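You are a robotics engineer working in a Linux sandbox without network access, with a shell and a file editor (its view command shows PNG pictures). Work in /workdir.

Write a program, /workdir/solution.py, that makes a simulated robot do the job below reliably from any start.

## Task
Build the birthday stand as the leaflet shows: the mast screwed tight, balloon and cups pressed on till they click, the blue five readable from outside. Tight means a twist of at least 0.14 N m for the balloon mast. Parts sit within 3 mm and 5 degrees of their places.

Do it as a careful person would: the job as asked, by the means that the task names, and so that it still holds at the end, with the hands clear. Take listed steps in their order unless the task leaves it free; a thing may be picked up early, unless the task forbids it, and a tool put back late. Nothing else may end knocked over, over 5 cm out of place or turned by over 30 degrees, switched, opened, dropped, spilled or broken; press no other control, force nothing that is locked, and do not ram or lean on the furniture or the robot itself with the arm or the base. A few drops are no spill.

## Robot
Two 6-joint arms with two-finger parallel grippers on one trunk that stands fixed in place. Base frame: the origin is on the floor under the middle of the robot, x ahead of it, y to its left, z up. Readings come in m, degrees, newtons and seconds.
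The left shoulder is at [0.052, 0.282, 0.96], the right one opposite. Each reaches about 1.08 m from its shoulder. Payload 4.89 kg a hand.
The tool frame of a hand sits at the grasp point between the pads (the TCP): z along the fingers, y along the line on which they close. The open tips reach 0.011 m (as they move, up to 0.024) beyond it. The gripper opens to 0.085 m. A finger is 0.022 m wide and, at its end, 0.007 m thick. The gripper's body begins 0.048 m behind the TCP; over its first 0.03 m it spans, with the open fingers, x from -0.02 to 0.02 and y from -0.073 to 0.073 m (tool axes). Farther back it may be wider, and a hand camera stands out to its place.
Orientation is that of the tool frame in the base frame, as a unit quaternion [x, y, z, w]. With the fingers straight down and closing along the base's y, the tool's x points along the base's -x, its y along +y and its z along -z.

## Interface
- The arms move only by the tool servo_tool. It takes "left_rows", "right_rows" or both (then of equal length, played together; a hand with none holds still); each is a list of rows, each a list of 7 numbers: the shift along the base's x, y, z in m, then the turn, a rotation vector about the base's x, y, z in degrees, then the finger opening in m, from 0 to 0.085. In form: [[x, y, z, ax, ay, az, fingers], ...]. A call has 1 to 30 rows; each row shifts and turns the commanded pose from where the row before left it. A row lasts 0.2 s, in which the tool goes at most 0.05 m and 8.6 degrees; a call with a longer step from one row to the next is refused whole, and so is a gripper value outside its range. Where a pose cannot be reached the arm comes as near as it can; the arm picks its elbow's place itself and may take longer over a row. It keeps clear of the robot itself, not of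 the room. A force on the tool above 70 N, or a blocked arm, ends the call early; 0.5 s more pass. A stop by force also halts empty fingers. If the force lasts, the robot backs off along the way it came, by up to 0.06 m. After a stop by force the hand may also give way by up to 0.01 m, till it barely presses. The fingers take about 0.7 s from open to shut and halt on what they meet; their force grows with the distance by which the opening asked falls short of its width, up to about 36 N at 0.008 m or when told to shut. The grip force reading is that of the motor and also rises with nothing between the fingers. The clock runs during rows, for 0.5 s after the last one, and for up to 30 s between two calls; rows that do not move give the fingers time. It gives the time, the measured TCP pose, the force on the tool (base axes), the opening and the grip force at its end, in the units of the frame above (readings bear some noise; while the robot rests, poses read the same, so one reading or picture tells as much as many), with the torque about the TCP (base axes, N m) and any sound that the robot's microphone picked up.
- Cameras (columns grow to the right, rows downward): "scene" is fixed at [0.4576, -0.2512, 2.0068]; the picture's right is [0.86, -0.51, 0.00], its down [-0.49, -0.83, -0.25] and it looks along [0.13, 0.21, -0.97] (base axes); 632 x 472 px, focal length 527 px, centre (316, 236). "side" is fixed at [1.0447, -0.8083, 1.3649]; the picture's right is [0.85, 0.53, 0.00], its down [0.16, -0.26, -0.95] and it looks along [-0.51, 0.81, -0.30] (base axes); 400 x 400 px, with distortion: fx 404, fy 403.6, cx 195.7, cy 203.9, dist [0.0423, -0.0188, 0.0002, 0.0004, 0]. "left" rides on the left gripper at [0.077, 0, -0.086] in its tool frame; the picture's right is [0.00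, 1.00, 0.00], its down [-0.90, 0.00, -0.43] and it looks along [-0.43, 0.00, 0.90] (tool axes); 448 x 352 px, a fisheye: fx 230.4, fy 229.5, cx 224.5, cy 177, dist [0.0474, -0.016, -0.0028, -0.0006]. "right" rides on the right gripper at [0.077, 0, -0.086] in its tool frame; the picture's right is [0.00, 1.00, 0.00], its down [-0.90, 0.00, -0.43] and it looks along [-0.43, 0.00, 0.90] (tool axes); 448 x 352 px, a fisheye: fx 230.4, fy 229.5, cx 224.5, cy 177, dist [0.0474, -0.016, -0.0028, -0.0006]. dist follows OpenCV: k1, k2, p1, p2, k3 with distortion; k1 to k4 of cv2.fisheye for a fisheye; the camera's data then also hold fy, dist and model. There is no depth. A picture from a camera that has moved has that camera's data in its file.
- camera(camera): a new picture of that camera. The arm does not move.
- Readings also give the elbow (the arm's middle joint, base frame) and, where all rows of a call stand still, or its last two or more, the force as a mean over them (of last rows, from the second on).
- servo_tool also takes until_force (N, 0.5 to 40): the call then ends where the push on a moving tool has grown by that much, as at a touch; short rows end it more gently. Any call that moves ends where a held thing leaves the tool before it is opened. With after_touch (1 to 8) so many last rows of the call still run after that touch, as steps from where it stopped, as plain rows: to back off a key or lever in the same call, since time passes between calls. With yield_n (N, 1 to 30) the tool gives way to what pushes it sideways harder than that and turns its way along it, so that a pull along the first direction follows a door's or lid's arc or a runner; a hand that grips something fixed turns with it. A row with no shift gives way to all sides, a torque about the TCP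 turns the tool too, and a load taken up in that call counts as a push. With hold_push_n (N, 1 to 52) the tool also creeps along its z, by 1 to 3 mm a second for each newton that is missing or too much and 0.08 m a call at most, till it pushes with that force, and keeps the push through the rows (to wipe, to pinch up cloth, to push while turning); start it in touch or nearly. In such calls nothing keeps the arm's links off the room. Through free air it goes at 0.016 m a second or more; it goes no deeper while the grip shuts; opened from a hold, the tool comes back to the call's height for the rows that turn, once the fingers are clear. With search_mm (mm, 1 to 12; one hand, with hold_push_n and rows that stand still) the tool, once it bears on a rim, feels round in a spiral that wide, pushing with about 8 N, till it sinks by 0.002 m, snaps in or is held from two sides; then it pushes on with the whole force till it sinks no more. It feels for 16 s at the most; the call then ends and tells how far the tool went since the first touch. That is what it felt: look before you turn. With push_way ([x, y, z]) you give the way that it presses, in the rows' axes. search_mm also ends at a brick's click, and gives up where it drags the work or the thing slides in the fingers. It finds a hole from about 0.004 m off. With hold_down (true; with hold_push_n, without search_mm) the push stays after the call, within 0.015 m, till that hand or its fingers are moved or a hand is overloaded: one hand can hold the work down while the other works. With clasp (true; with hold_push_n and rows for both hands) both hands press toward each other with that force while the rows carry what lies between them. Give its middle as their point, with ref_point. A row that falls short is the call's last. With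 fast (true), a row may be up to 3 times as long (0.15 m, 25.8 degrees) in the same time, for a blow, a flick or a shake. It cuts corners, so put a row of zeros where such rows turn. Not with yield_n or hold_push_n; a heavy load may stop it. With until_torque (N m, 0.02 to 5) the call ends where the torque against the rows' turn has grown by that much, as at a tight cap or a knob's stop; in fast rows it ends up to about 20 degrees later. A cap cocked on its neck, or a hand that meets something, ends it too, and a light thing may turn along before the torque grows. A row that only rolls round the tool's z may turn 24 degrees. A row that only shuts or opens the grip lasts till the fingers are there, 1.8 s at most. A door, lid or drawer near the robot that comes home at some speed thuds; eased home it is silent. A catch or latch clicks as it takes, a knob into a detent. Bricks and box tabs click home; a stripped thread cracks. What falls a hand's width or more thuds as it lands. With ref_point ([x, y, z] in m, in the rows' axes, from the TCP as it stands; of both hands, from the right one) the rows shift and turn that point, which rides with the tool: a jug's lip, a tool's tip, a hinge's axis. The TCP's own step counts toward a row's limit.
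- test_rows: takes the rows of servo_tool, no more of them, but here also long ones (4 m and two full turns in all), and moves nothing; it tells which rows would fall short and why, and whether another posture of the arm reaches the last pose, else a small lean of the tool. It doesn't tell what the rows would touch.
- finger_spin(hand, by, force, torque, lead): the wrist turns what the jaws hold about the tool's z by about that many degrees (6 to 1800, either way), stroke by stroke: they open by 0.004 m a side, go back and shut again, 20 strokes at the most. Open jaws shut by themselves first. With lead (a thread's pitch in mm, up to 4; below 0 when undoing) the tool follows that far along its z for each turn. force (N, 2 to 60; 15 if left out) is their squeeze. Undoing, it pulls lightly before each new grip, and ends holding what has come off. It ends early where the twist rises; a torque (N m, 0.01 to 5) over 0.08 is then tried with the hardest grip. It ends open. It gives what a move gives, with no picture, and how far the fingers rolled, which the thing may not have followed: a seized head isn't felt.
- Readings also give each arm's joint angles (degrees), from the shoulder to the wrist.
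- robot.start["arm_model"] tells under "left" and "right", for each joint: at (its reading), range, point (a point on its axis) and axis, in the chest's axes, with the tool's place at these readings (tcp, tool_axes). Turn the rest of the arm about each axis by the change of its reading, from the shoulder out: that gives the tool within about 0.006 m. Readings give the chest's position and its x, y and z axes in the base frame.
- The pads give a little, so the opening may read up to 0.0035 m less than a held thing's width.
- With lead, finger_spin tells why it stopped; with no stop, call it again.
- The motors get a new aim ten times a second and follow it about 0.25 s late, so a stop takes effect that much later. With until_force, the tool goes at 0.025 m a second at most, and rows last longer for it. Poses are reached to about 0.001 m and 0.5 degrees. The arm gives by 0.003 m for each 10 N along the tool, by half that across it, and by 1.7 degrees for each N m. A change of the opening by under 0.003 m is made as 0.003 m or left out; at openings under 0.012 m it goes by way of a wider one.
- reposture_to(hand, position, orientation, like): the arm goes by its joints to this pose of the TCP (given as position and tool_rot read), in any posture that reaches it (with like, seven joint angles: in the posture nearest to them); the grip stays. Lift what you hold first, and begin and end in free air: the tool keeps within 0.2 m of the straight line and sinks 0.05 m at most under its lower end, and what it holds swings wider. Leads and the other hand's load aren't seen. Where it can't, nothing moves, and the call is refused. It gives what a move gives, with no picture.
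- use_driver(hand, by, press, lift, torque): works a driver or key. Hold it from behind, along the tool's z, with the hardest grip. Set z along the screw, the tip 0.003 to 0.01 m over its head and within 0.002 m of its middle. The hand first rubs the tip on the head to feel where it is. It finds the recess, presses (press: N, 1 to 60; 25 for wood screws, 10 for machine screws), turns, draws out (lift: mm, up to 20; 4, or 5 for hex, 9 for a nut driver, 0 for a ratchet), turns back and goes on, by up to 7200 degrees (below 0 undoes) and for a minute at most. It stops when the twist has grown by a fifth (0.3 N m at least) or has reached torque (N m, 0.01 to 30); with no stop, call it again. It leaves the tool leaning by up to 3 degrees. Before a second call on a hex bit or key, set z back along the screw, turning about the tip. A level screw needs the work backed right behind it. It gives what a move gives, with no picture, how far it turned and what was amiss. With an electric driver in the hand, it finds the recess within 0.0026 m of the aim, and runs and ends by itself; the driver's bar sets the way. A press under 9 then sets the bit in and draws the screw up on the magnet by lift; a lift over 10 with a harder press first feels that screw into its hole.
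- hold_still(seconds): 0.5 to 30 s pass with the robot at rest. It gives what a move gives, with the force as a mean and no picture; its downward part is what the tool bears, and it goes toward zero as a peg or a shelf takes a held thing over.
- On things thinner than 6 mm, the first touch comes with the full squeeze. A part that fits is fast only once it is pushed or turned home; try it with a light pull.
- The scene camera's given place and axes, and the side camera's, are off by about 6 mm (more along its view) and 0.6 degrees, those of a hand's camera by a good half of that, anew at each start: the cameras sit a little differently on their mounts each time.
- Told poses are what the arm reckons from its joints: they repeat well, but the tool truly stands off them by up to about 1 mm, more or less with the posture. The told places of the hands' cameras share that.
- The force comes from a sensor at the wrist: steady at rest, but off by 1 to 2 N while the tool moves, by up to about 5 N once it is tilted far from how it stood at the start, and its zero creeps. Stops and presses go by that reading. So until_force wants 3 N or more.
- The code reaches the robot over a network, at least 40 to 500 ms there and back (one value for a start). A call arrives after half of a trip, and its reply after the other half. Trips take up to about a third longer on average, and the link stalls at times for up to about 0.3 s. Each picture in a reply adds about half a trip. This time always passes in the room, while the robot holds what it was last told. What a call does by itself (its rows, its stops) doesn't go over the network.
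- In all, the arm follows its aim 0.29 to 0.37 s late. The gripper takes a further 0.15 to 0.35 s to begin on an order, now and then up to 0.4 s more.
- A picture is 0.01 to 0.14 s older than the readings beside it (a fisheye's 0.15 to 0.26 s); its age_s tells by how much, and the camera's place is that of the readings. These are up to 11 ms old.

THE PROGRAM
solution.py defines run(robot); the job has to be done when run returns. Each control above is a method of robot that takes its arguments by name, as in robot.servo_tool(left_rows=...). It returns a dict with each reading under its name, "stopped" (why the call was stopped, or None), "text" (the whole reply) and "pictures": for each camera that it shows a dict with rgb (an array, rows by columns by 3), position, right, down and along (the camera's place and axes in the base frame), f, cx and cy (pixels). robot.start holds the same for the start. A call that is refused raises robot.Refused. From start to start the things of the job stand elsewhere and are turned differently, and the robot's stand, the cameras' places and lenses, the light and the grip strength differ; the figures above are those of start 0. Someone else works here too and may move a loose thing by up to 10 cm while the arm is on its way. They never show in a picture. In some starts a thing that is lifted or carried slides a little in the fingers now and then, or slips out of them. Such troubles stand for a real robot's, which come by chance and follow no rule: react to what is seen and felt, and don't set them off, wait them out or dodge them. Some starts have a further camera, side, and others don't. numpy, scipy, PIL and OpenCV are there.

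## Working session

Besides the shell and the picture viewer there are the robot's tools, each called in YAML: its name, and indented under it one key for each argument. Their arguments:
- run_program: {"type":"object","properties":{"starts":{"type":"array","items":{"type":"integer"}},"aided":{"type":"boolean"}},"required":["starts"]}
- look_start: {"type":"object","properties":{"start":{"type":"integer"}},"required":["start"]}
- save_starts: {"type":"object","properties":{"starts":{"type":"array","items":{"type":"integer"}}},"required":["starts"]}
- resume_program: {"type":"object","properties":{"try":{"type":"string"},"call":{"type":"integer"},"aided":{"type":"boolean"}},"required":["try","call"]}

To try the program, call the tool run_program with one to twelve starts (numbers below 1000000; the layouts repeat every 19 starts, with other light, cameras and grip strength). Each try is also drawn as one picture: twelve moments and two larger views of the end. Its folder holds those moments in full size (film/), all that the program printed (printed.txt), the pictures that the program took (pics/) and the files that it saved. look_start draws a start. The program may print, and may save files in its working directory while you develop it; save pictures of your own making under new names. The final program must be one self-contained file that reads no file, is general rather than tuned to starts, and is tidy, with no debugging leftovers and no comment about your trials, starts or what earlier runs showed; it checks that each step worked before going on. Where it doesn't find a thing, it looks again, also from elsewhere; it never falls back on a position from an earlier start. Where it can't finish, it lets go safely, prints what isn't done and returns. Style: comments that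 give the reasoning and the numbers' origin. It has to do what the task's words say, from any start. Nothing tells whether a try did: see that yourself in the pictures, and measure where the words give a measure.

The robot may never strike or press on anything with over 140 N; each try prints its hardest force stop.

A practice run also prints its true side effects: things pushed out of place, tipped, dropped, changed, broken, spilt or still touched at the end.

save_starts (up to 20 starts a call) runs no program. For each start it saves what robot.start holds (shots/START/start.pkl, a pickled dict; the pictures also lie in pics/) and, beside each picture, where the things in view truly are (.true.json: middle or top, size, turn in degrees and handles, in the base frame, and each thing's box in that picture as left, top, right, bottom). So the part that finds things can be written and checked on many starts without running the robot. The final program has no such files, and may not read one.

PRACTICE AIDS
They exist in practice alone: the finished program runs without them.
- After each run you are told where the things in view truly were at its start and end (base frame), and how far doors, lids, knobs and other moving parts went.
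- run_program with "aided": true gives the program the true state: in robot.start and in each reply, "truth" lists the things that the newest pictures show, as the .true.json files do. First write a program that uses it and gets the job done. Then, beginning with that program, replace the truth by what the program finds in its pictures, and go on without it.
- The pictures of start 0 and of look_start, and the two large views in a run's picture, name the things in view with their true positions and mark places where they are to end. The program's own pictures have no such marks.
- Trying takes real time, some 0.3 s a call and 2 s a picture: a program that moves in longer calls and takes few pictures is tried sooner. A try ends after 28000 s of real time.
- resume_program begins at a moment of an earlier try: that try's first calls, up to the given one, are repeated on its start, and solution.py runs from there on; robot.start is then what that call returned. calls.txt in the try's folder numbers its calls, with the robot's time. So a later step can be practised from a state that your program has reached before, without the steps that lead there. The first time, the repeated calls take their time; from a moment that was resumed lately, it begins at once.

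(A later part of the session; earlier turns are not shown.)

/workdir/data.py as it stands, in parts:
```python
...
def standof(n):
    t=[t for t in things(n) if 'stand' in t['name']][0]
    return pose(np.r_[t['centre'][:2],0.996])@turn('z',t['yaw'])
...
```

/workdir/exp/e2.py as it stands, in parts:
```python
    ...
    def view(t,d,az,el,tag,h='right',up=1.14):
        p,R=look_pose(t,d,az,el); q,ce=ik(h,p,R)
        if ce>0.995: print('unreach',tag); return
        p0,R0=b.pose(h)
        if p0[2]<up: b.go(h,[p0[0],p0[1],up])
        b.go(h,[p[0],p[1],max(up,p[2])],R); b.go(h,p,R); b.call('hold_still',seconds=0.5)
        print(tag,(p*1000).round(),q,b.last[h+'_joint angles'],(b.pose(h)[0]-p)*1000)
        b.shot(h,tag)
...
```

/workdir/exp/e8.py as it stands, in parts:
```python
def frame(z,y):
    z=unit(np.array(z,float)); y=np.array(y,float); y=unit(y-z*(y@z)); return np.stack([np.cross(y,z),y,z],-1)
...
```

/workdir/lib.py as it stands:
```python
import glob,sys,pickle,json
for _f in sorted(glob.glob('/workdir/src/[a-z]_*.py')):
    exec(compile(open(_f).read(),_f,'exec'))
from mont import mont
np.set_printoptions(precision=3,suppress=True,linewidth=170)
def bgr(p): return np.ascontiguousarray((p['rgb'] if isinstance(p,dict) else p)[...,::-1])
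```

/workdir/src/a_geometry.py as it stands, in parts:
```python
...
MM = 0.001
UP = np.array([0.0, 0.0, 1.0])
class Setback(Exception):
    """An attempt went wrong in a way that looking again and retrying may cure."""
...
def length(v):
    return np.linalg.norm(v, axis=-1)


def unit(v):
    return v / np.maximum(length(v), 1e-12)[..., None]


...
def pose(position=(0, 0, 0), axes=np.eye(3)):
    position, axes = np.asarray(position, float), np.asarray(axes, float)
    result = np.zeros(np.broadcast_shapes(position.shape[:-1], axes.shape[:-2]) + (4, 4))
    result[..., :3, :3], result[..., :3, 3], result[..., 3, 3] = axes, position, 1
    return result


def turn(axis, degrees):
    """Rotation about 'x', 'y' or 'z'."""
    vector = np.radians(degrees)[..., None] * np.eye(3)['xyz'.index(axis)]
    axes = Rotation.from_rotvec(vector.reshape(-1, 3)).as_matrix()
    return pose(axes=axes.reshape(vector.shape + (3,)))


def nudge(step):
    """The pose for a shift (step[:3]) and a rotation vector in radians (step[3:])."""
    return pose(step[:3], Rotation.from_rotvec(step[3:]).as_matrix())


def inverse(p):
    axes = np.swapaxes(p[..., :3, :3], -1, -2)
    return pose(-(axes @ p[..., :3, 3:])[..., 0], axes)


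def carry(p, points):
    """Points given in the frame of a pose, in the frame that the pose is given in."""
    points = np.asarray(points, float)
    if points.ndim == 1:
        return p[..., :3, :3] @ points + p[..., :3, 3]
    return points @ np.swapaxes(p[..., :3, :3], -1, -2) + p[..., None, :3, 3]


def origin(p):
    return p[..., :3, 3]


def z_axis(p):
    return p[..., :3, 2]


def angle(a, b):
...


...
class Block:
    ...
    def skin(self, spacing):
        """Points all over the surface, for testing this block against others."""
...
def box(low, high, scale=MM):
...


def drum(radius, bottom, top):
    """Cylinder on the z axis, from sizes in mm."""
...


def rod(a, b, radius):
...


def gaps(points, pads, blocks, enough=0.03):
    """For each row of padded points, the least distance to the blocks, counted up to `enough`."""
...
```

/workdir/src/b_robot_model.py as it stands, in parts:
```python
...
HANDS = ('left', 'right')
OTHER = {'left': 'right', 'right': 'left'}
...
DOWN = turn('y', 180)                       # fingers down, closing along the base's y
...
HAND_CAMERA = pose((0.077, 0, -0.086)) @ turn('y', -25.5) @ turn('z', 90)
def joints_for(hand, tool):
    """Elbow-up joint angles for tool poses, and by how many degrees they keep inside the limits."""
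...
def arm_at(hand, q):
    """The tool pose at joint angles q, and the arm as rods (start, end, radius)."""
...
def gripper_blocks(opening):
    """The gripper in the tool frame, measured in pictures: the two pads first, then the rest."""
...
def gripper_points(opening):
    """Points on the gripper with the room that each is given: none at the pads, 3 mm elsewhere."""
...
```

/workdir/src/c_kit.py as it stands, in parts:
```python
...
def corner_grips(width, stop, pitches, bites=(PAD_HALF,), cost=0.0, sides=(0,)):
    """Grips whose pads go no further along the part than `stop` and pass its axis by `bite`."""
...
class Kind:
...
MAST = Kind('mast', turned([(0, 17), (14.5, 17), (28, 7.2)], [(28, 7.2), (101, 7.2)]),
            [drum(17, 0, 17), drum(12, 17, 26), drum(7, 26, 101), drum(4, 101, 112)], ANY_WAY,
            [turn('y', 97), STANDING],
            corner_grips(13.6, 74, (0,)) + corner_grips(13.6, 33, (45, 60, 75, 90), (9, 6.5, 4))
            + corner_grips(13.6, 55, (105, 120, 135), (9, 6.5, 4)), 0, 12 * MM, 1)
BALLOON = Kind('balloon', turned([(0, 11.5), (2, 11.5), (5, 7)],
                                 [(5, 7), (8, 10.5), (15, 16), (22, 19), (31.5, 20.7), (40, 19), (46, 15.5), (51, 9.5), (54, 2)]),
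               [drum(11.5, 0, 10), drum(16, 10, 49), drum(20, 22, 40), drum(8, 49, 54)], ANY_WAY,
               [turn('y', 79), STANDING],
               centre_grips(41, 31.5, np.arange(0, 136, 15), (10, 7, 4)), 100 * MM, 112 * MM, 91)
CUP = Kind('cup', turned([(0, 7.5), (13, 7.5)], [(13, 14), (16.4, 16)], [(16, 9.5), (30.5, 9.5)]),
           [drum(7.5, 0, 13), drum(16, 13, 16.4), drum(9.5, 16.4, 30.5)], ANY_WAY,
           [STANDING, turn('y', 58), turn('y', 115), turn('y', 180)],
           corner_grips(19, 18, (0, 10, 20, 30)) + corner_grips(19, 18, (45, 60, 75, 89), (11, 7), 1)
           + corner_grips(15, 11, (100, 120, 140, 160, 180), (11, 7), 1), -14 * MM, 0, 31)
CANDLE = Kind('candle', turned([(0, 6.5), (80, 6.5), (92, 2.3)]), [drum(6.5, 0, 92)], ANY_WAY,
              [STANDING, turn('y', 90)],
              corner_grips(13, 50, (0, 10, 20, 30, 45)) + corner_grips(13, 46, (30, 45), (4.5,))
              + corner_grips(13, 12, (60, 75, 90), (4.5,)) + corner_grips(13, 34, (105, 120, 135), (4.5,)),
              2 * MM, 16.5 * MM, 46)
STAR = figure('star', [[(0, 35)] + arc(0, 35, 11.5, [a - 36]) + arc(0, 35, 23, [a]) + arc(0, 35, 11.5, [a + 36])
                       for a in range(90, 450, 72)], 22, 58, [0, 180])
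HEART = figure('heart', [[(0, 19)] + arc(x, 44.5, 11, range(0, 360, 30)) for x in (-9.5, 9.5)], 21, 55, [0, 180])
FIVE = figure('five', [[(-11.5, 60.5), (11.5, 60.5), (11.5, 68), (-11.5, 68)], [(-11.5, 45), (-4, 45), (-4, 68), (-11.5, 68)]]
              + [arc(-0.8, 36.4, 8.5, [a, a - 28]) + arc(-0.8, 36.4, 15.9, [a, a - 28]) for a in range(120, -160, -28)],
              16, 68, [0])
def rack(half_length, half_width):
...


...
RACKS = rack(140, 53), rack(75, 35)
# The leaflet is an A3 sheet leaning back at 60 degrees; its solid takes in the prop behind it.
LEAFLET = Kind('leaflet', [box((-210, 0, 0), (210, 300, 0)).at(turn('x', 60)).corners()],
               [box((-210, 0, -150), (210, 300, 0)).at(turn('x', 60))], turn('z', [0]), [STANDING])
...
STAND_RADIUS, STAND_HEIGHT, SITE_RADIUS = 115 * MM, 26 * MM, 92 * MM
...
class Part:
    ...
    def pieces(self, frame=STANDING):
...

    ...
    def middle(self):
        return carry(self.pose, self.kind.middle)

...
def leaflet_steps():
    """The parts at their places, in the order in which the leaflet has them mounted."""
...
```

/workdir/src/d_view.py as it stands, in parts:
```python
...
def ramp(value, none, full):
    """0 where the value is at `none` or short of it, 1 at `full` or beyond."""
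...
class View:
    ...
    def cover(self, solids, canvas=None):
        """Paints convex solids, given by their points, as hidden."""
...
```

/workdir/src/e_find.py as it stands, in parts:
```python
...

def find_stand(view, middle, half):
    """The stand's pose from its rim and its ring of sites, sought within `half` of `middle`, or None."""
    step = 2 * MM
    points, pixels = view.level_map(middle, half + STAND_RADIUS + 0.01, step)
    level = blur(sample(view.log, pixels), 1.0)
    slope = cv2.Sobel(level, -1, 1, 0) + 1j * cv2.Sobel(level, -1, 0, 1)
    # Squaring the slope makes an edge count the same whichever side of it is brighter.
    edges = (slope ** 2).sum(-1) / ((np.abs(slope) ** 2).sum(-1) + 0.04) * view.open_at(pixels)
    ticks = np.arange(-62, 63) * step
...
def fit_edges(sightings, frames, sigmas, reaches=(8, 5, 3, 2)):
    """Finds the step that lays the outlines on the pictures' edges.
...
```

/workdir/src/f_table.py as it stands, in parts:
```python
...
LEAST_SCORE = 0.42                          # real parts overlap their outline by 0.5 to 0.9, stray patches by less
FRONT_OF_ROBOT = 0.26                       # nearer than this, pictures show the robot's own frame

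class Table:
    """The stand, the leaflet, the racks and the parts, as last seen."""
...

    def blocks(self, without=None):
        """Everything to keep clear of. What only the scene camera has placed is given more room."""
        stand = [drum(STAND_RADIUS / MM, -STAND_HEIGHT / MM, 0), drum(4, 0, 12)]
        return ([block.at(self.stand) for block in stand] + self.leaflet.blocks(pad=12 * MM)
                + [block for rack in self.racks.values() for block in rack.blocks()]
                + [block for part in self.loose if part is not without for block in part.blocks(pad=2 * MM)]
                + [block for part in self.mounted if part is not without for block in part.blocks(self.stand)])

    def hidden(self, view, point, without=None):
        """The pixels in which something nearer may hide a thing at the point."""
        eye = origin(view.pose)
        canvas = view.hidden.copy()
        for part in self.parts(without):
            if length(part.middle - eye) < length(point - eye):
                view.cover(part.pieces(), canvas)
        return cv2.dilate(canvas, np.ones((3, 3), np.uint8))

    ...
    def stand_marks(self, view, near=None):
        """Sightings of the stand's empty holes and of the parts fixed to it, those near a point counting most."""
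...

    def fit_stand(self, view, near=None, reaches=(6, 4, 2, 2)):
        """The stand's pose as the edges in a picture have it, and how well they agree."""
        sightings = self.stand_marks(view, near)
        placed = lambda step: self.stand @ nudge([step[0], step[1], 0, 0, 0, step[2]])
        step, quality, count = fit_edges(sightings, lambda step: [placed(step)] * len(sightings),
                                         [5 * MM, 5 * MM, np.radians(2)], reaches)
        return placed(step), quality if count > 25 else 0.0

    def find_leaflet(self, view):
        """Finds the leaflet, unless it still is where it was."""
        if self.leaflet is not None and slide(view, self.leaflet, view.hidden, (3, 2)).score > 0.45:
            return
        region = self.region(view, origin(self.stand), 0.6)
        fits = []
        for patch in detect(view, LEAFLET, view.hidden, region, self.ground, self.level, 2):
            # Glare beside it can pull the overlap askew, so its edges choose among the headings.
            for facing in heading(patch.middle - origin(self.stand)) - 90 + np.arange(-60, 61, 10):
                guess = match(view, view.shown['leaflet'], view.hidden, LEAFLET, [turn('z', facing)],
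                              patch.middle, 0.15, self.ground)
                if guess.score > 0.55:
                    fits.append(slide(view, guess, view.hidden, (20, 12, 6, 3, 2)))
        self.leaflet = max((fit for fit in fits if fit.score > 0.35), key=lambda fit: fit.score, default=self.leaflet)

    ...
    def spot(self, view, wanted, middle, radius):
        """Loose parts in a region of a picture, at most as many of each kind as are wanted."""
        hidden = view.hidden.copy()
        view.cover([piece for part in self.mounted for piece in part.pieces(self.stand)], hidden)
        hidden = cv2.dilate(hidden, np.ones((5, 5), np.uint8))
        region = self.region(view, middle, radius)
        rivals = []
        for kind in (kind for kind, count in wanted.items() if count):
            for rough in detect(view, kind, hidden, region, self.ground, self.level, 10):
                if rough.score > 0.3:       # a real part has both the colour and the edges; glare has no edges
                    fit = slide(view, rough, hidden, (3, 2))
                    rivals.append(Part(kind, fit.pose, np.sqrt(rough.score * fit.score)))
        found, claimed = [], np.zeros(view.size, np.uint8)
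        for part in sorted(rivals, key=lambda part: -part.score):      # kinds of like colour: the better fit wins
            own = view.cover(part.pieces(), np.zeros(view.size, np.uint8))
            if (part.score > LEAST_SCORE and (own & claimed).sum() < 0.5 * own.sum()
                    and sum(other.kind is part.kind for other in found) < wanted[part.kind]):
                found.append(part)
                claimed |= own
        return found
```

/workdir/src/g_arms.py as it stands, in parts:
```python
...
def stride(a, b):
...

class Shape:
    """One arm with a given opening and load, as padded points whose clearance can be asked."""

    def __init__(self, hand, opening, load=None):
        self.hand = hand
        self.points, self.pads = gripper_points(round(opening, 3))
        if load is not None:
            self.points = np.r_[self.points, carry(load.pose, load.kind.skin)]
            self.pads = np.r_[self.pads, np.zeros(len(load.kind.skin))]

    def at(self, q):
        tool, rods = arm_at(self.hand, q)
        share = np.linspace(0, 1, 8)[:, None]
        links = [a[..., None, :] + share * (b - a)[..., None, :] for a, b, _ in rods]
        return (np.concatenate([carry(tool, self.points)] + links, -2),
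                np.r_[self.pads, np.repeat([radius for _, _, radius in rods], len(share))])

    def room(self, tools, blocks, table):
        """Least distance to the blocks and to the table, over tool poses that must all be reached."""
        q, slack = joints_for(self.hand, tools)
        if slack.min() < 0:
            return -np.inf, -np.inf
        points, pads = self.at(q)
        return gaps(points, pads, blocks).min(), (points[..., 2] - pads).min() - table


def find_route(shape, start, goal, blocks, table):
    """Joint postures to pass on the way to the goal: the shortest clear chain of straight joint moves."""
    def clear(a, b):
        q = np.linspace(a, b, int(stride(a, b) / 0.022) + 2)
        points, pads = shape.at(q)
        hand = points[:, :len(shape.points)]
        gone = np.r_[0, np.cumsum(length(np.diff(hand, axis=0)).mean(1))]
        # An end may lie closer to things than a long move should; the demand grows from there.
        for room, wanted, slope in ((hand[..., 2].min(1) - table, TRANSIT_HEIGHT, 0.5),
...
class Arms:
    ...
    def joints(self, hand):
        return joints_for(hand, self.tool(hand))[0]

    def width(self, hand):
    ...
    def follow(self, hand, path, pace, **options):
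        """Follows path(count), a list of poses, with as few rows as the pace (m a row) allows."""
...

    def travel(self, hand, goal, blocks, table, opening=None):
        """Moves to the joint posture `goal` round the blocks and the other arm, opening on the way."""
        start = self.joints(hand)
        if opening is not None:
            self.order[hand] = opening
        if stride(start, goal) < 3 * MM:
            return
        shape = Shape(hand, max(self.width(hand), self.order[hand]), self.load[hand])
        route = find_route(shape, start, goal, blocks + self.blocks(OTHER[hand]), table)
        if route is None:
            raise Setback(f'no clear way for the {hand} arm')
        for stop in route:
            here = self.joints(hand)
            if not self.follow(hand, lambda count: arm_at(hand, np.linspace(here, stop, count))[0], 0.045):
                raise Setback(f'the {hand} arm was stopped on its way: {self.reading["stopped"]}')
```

```bash
cd /workdir; python3 - <<'E'
import re
def sub(f,a,b,n=1):
    s=open(f).read(); assert s.count(a)>=1,(f,a); open(f,'w').write(s.replace(a,b) if n==0 else s.replace(a,b,n))
# table: split obstacles, freer stand fit, leaflet cover
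f='src/f_table.py'
s=open(f).read()
a=s.index('    def blocks(self, without=None):'); b=s.index('    def hidden(self')
s=s[:a]+'''    def boards(self):
        """The flat things that parts stand in, over which the fingertips have to work closely."""
        return ([drum(STAND_RADIUS / MM, -STAND_HEIGHT / MM, 0).at(self.stand)]
                + [block for rack in self.racks.values() for block in rack.blocks()])

    def obstacles(self, without=None):
        """All else to keep clear of. What only the scene camera has placed is given more room."""
        return ([drum(4, 0, 12).at(self.stand)] + self.leaflet.blocks(pad=12 * MM)
                + [block for part in self.loose if part is not without for block in part.blocks(pad=2 * MM)]
                + [block for part in self.mounted if part is not without for block in part.blocks(self.stand)])

'''+s[b:]
a=s.index('    def fit_stand('); b=s.index('    def find_leaflet')
s=s[:a]+'''    def fit_stand(self, view, near=None, level=True):
        """The stand's pose as the edges in a picture have it, and how well they agree.

        For a camera that is not yet calibrated, the stand need not seem level nor at its height.
        """
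        sightings = self.stand_marks(view, near)
        free = 1e-4 if level else 1.0
        step, quality, count = fit_edges(sightings, lambda step: [self.stand @ nudge(step)] * len(sightings),
                                         np.array([5, 5, 10 * free, 30 * free, 30 * free, 35]) * 1e-3, (6, 4, 2, 2))
        return self.stand @ nudge(step), quality if count > 25 else 0.0

    def find_stand(self, view, middle, half):
        """Seeks the stand afresh within `half` of a point; tells whether it was found."""
        known, self.stand = self.stand, guess_stand(view, np.r_[middle[:2], self.level + STAND_HEIGHT], half)
        fit, quality = (None, 0.0) if self.stand is None else self.fit_stand(view)
        self.stand = fit if quality > LEAST_FIT else known
        return quality > LEAST_FIT

'''+s[b:]
s=s.replace("FRONT_OF_ROBOT =","LEAST_FIT = 0.35                            # share of an outline that lies on edges when the fit is right\nFRONT_OF_ROBOT =",1)
s=s.replace('''        hidden = view.hidden.copy()
        view.cover([piece for part in self.mounted for piece in part.pieces(self.stand)], hidden)
''','''        hidden = view.cover([SHEET.at(self.leaflet.pose).skin(0.05)], view.hidden.copy())
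        view.cover([piece for part in self.mounted for piece in part.pieces(self.stand)], hidden)
''')
open(f,'w').write(s)
sub('src/e_find.py','def find_stand(view','def guess_stand(view')
sub('src/c_kit.py',"LEAFLET = Kind(","SHEET = box((-215, -3, 0), (215, 305, 0)).at(turn('x', 60))\nLEAFLET = Kind(")
sub('src/c_kit.py',"corner_grips(19, 18, (0, 10, 20, 30)) + corner_grips(19, 18, (45","corner_grips(19, 18, (0, 10, 20, 30)) + corner_grips(19, 22, (0,), cost=0.7)\n           + corner_grips(19, 18, (45")
f='src/g_arms.py'
s=open(f).read()
a=s.index('class Shape:'); b=s.index('def find_route')
s=s[:a]+'''class Shape:
    """One arm as padded points, with its fingers at each of the openings and perhaps a load."""

    def __init__(self, hand, openings, load=None):
        self.hand = hand
        points, pads = zip(*(gripper_points(round(opening, 3)) for opening in openings))
        if load is not None:
            points, pads = (*points, carry(load.pose, load.kind.skin)), (*pads, np.zeros(len(load.kind.skin)))
        self.points, unique = np.unique(np.concatenate(points), axis=0, return_index=True)
        self.pads = np.concatenate(pads)[unique]

    def at(self, q):
        tool, rods = arm_at(self.hand, q)
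        share = np.linspace(0, 1, 8)[:, None]
        links = [a[..., None, :] + share * (b - a)[..., None, :] for a, b, _ in rods]
        return (np.concatenate([carry(tool, self.points)] + links, -2),
                np.r_[self.pads, np.repeat([radius for _, _, radius in rods], len(share))])


'''+s[b:]
s=s.replace('''        return joints_for(hand, self.tool(hand))[0]
''','''        q = joints_for(hand, self.tool(hand))[0]
        q[5] += 360 * round((self.reading[hand + '_joint angles'][-1] - q[5]) / 360)    # the wrist may be wound further
        return q
''')
a=s.index('    def travel(')
s=s[:a]+'''    def travel(self, hand, goal, table, opening=None):
        """Moves to the joint posture `goal`, round what is on the table and round the other arm."""
        start = self.joints(hand)
        if stride(start, goal) > 2 * MM:
            shape = Shape(hand, [self.width(hand)], self.load[hand])
            blocks = table.boards() + table.obstacles() if table.leaflet else []
            route = find_route(shape, start, goal, blocks + self.blocks(OTHER[hand]), table.level)
            if route is None:
                raise Setback(f'no clear way for the {hand} arm')
            for stop in route:
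                here = self.joints(hand)
                if not self.follow(hand, lambda count: arm_at(hand, np.linspace(here, stop, count))[0], 0.045):
                    raise Setback(f'the {hand} arm was stopped on its way: {self.reading["stopped"]}')
'''
s=s.replace("def travel(self, hand, goal, table, opening=None):","def travel(self, hand, goal, table):")
open(f,'w').write(s)
E
cat > src/h_plan.py <<'E'


# ---------------------------------------------------------------------------------------------
# Choosing grips, hand-overs and viewpoints. Costs are on one scale, where 1 is a mild drawback.
# ---------------------------------------------------------------------------------------------

BACK_OFF = 55 * MM                          # the straight way into and out of a grip
LIFT = 30 * MM                              # takes any part out of its hole in a rack
HOVER = 32 * MM                             # this far over its seat, a held part leaves the seat in view
MARGINS = {20 * MM: 0.0, 10 * MM: 0.7}      # by how much the open fingers exceed the part, and the cost
RELEASE = 10 * MM                           # by how much they open to let go
HAND_OVER_COST = 4.0

_AROUND = turn('z', np.arange(0, 360, 30))
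ATTITUDES = np.concatenate([_AROUND @ DOWN] + [(_AROUND[:, None] @ turn('y', tilt) @ _AROUND @ DOWN).reshape(-1, 4, 4)
                                               for tilt in (20, 40, 60, 80)])


@dataclass
class Option:
    """A pose for a hand, with what it costs."""
    cost: float
    hand: str
    tool: np.ndarray = None
    opening: float = 0.0
    grip: Grip = None


def cheapest(options):
    return min(options, key=lambda option: option.cost)


def backed(tool, distance):
    return tool @ pose((0, 0, -distance))


def raised(tool, height):
    return pose(height * UP) @ tool


def tilt(tool):
    return angle(z_axis(tool), -UP)


def hovering(tool, kind):
    """From the tool's pose with a part at home, its pose for a look at both the part and the seat."""
    away = 15 * MM * unit(tool[..., :3, 0] * [1, 1, 0])
    return pose((kind.entry - kind.seat + HOVER) * UP - away) @ tool


def strain(hand, tools):
    """The cost of the postures alone: infinite out of reach, and rising toward the joints' limits."""
    slack = joints_for(hand, tools)[1]
    return np.where(slack > 0, (tilt(tools) / 45) ** 2 + 1.5 * ramp(slack, 20, 0) ** 2, np.inf)


def crowding(shape, tools, table, without=None, wanted=15 * MM):
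    """The cost of how near the arm comes to things; infinite if it may touch them."""
    points, pads = shape.at(joints_for(shape.hand, tools)[0])
    beside = gaps(points, pads, table.obstacles(without), wanted)
    below = np.minimum(gaps(points, pads, table.boards(), wanted), (points[..., 2] - pads).min(-1) - table.level)
    cost = 4 * ramp(beside, wanted, 0) ** 2 + ramp(below, wanted / 4, 0)
    return np.where((beside > wanted / 15) & (below > wanted / 30), cost, np.inf)


def best_way(shape, ways, table, without=None):
    """Of several ways, each a stack of poses that begins with the grip, the cheapest as an Option."""
    costs = strain(shape.hand, ways).max(-1)
    best = Option(np.inf, shape.hand)
    for index in np.argsort(costs):
        if costs[index] >= best.cost:
            break
        cost = costs[index] + crowding(shape, ways[index], table, without).max()
        if cost < best.cost:
            best = Option(cost, shape.hand, ways[index, 0])
    return best


def way_to_take(table, part, hand, grip):
    tools = part.pose @ part.kind.twins @ grip.tool
    tools = tools[tilt(tools) < 62]
    ways = np.stack([backed(tools, d) for d in np.linspace(0, BACK_OFF, 4)] + [raised(tools, LIFT)], 1)
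    best = Option(np.inf, hand)
    for margin, penalty in MARGINS.items():
        if len(ways) and best.cost > penalty + strain(hand, ways).max(-1).min():
            found = best_way(Shape(hand, [grip.width, grip.width + margin]), ways, table, part)
            best = cheapest([best, Option(found.cost + penalty + grip.cost, hand, found.tool, grip.width + margin, grip)])
    return best


def way_to_place(table, goal, hand, held, width):
    """How a hand sets a part home, given the part's pose in the tool frame."""
    kind = goal.kind
    tools = table.stand @ goal.pose @ kind.twins @ inverse(held)
    if tilt(tools[0]) > kind.lean:
        return Option(np.inf, hand)
    ways = np.stack([tools, backed(tools, BACK_OFF / 2), backed(tools, BACK_OFF),
                     raised(tools, kind.entry - kind.seat + 5 * MM), hovering(tools, kind)], 1)
    return best_way(Shape(hand, [width, width + RELEASE]), ways, table, MAST if kind is BALLOON else None)


def ways_to_place(table, goal, hand):
    """For each grip that serves to place the part, how the hand would do it; the cheapest first."""
    options = []
    for grip in goal.kind.grips:
        way = way_to_place(table, goal, hand, inverse(grip.tool), grip.width)
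        options.append(Option(way.cost + grip.cost, hand, way.tool, grip=grip))
    return sorted((option for option in options if option.cost < np.inf), key=lambda option: option.cost)


def way_to_pass(table, giver, load, width, grip):
    """Where two hands meet so that the taker gets `grip` on the giver's load: an Option for each, or None."""
    taker, opening = OTHER[giver], grip.width + 16 * MM
    shapes = Shape(giver, [width, width + RELEASE], load), Shape(taker, [grip.width, opening])
    # First the grippers alone: the taker comes in, then the giver opens and draws back.
    relative = load.pose @ load.kind.twins @ grip.tool
    giving = [block.at(pose((0, 0, -d))) for w, d in ((width, 0), (width + RELEASE, 0), (width + RELEASE, 0.02))
              for block in gripper_blocks(w)]
    room = np.min([gaps(carry(backed(relative, d), shapes[1].points), shapes[1].pads, giving, 0.01)
                   for d in (0, 0.02)], axis=0)
    chosen = np.argsort(-room)[:4]
    chosen = chosen[room[chosen] > 2 * MM]
    if not len(chosen):
        return None
    # Then the arms, low over the stand, so that a part that slips out stays on the table.
    offsets = np.array(list(itertools.product((-0.14, -0.07, 0), (-0.08, 0, 0.08), (0.1, 0.16, 0.22))))
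    gives = (pose(origin(table.stand) + offsets)[:, None] @ ATTITUDES).reshape(-1, 4, 4)
    costs = strain(giver, gives) + strain(giver, backed(gives, BACK_OFF))
    costs = costs / 2 + np.repeat(6 * length(offsets), len(ATTITUDES))
    gives, costs = gives[costs < np.inf], costs[costs < np.inf]
    takes = gives[:, None] @ relative[chosen]
    costs = (costs[:, None] + np.maximum(strain(taker, takes), strain(taker, backed(takes, BACK_OFF)))
             + 2 * ramp(room[chosen], 0.01, 0))
    for index, twin in zip(*np.unravel_index(np.argsort(costs, axis=None)[:400], costs.shape)):
        give, take = gives[index], takes[index, twin]
        if costs[index, twin] == np.inf:
            break
        if all(crowding(shape, np.array([tool, backed(tool, BACK_OFF)]), table, wanted=0.03).max() < 1
               for shape, tool in zip(shapes, (give, take))) and arms_apart(shapes, (give, take)):
            return (Option(costs[index, twin], giver, give), Option(costs[index, twin], taker, take, opening, grip))
    return None


def arms_apart(shapes, tools):
    """Whether each arm and hand keeps well off the other arm's links."""
    postures = [joints_for(shape.hand, tool)[0] for shape, tool in zip(shapes, tools)]
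    return all(gaps(*shapes[a].at(postures[a]), [rod(*r) for r in arm_at(shapes[b].hand, postures[b])[1]]) > 0.025
               for a, b in ((0, 1), (1, 0)))


def plan_hand_over(table, goal, giver, load, width, placings=None):
    """The cheapest hand-over after which the other hand can place the load: Options for both, or None."""
    for placing in (ways_to_place(table, goal, OTHER[giver]) if placings is None else placings)[:8]:
        meeting = way_to_pass(table, giver, load, width, placing.grip)
        if meeting:
            meeting[0].cost += placing.cost
            return meeting
    return None


def plan_taking(table, part, goal, hands=HANDS):
    """The best way to take a part, counting in what it then costs to get it home."""
    placings = {hand: ways_to_place(table, goal, hand) for hand in HANDS}
    best = Option(np.inf, hands[0])
    for placing in sorted((p for hand in hands for p in placings[hand]), key=lambda p: p.cost):
        if placing.cost < best.cost:
            way = way_to_take(table, part, placing.hand, placing.grip)
            way.cost += placing.cost - placing.grip.cost
            best = cheapest([best, way])
    if best.cost > HAND_OVER_COST + 2:
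        ways = [way_to_take(table, part, hand, grip) for hand in hands for grip in part.kind.grips]
        for way in sorted(ways, key=lambda way: way.cost):
            if way.cost + HAND_OVER_COST + 2 < best.cost:
                meeting = plan_hand_over(table, goal, way.hand, Part(part.kind, inverse(way.grip.tool)),
                                         way.grip.width, placings[OTHER[way.hand]])
                way.cost += HAND_OVER_COST + (meeting[0].cost / 2 if meeting else np.inf)
                best = cheapest([best, way])
    return best


def viewpoint(table, shape, point, distance, likes, without=None):
    """A tool pose from which the hand's camera has a free view of a point, turned nearly like one of `likes`."""
    attitudes = ATTITUDES[tilt(ATTITUDES) < 65]
    unlike = np.degrees(np.arccos(np.clip((np.einsum('aij,lij->al', attitudes[:, :3, :3], likes[:, :3, :3]).max(1) - 1) / 2,
                                          -1, 1)))
    tools, costs = [], []
    for farther, higher in itertools.product((1, 1.25, 1.6), (0, 16)):      # the point may be higher in the picture
        spot = origin(HAND_CAMERA @ turn('x', higher) @ pose((0, 0, farther * distance)))
        tools.append(pose(point) @ attitudes @ pose(-spot))
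        costs.append(strain(shape.hand, tools[-1]) / 2 + (unlike / 35) ** 2 + 3 * (farther - 1) + higher / 32)
    tools, costs = np.concatenate(tools), np.concatenate(costs)
    best = Option(np.inf, shape.hand)
    for index in np.argsort(costs):
        if costs[index] >= best.cost:
            break
        sight = np.linspace(point, origin(tools[index] @ HAND_CAMERA), 16)[2:]
        cost = (costs[index] + crowding(shape, tools[index], table, wanted=0.04)
                + 3 * ramp(gaps(sight, 0, table.obstacles(without)), 0.02, 0.005))
        if cost < best.cost:
            best = Option(cost, shape.hand, tools[index])
    if best.tool is None:
        raise Setback(f'the {shape.hand} camera cannot get a view of {np.round(point, 2)}')
    return best.tool
E
cat > /tmp/t10.py <<'E'
import sys,time; sys.path[:0]=['/workdir']
from data import *
K={k.name:k for k in (MAST,BALLOON,CUP,CANDLE,STAR,HEART,FIVE)}
def table_of(n):
    tb=Table(0.97); tb.stand=standof(n); tb.leaflet=Part(LEAFLET,pickle.load(open(f'/tmp/leaf{n}.pkl','rb')))
    tb.racks={RACKS[i]:Part(RACKS[i],p) for i,p in pickle.load(open(f'/tmp/racks{n}.pkl','rb')).items()}
    tb.loose=[Part(K[k],p) for k,p in pickle.load(open(f'/tmp/loose{n}.pkl','rb'))]
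    return tb
def pitch(g): return round(float(angle(z_axis(g.tool),-UP)))
if __name__=='__main__':
  for n in map(int,sys.argv[1:]):
    tb=table_of(n); out=[]
    for goal in leaflet_steps():
        t=time.time(); c=[(plan_taking(tb,p,goal),p) for p in tb.loose if p.kind is goal.kind]
        if c:
            w,p=min(c,key=lambda x:x[0].cost)
            out.append('%s %s%.1f p%s t%s %.0fs'%(goal.kind.name[:3],w.hand[0],w.cost,w.grip and pitch(w.grip),w.tool is not None and round(float(tilt(w.tool))),time.time()-t)); tb.loose.remove(p)
        tb.mounted.append(goal)
    print(n,' | '.join(out),flush=True)
E
timeout 500 python3 /tmp/t10.py 0 5
```

```text
0 mas r5.6 p90 t7 0s | bal r1.6 p45 t34 0s | cup l0.0 p0 t0 2s | cup r0.0 p0 t0 1s | cup l0.0 p0 t0 1s | cup l0.0 p0 t0 1s | cup r1.7 p0 t0 1s | hea r1.0 p30 t30 0s | fiv r1.0 p30 t30 0s | can l0.0 p0 t0 1s | can r0.0 p0 t0 0s | can l0.0 p0 t0 0s | can r0.0 p0 t0 0s | can r0.4 p20 t20 0s
5 mas linf pNone tFalse 0s | bal r4.7 p75 t29 0s | cup r0.1 p10 t10 1s | cup l0.0 p0 t0 1s | cup l0.0 p0 t0 0s | cup l0.0 p0 t0 0s | cup l0.0 p0 t0 0s | sta r2.9 p30 t30 0s | hea r1.0 p30 t30 0s | fiv r1.8 p30 t30 0s | can r0.4 p20 t20 1s | can l0.0 p0 t0 1s | can l0.0 p0 t0 0s | can l0.0 p0 t0 0s | can l0.0 p0 t0 0s
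```

```bash
cd /workdir; (timeout 550 python3 /tmp/t10.py 1 2 3 4 6 7 8 9 > /tmp/o1 &  timeout 550 python3 /tmp/t10.py 10 11 12 13 14 15 16 17 18 24 43 > /tmp/o2; wait); cat /tmp/o1 /tmp/o2 | sed 's/ [0-9]*s//g; s/cup [lr]0\.[0-9] p[0-9]* t[0-9]* | //g; s/ | can [lr]0\.[0-9] p[0-9]* t[0-9]*//g'
```

```text
1 mas r5.5 p75 t22 | bal r7.0 p105 t26 | cup l0.0 p0 t0 |ta r4.1 p30 t30 | hea r1.0 p30 t30 | fiv r1.1 p30 t30
2 mas r6.6 p120 t23 | bal r2.3 p45 t36 | cup l0.0 p0 t0 |ta r2.9 p30 t30 | hea r1.0 p30 t30 | fiv r2.7 p20 t20
3 mas r6.5 p105 t8 | bal r3.3 p75 t15 | cup r0.1 p10 t10 |ta r1.5 p30 t30 | fiv r1.0 p30 t30
4 mas r6.0 p105 t8 | bal r1.7 p45 t34 | cup l0.1 p10 t10 |ta r2.9 p30 t30 | hea r1.0 p30 t30 | fiv r1.0 p30 t30
6 mas r8.4 p105 t30 | bal r2.3 p45 t36 | cup l0.4 p20 t20 |ta r2.9 p30 t30 | hea r1.0 p30 t30 | fiv r1.6 p30 t30
7 mas l5.9 p75 t22 | bal r2.2 p60 t19 | cup r0.9 p0 t0 |ta l4.4 p40 t40 | hea r1.1 p30 t30 | fiv r1.2 p30 t30
8 mas r6.6 p120 t23 | bal r2.4 p60 t24 | cup l0.1 p10 t10 |ta r2.9 p30 t30 | hea r1.0 p30 t30 | fiv r2.7 p20 t20
9 mas r6.0 p105 t8 | bal r4.0 p75 t15 | cup r0.0 p0 t0 |ta r2.9 p30 t30 | hea r1.0 p30 t30 | fiv r1.0 p30 t30
10 mas r5.6 p90 t7 | bal r3.5 p75 t15 | cup r0.0 p0 t0 |ta r2.9 p30 t30 | hea r1.0 p30 t30 | fiv r1.0 p30 t30
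11 mas r6.6 p120 t23 | bal r4.0 p75 t4 | cup l0.4 p20 t20 |ta r2.9 p30 t30 | hea r1.0 p30 t30 | fiv r1.0 p30 t30
12 mas l7.1 p105 t17 | bal l7.0 p105 t26 | cup r0.2 p10 t10 |ta r2.9 p30 t30 | hea r1.0 p30 t30 | fiv r1.0 p30 t30
13 mas l7.1 p120 t23 | bal r1.6 p45 t34 | cup l0.0 p0 t0 |ta r1.7 p30 t30
14 mas r6.0 p105 t8 | bal r1.6 p45 t34 | cup l0.0 p0 t0 |ta r2.9 p30 t30 | hea r1.0 p30 t30 | fiv r1.3 p30 t30
15 mas r5.7 p90 t7 | bal r1.6 p45 t34 | cup l0.0 p0 t0 |ta r2.9 p30 t30 | hea r1.0 p30 t30 | fiv r1.0 p30 t30
16 mas r6.7 p120 t23 | bal r6.9 p90 t19 | cup l0.3 p10 t10 |ta r2.9 p30 t30 | hea r1.0 p30 t30 | fiv l6.8 p20 t20
17 mas l6.6 p120 t23 | bal r4.7 p90 t11 | cup linf pNone tFalse | hea r1.0 p30 t30 | fiv r1.7 p40 t40
18 mas r5.7 p75 t22 | bal r1.6 p45 t34 | cup r0.1 p10 t10 |ta r2.9 p30 t30 | hea r1.0 p30 t30 | fiv r1.0 p30 t30
24 mas linf pNone tFalse | bal r4.7 p75 t29 | cup l0.0 p0 t0 |ta r2.9 p30 t30 | hea r1.0 p30 t30 | fiv r2.0 p30 t30
43 mas linf pNone tFalse | bal r4.7 p75 t29 | cup l0.0 p0 t0 |ta r2.9 p30 t30 | hea r1.0 p30 t30 | fiv r1.9 p30 t30
```

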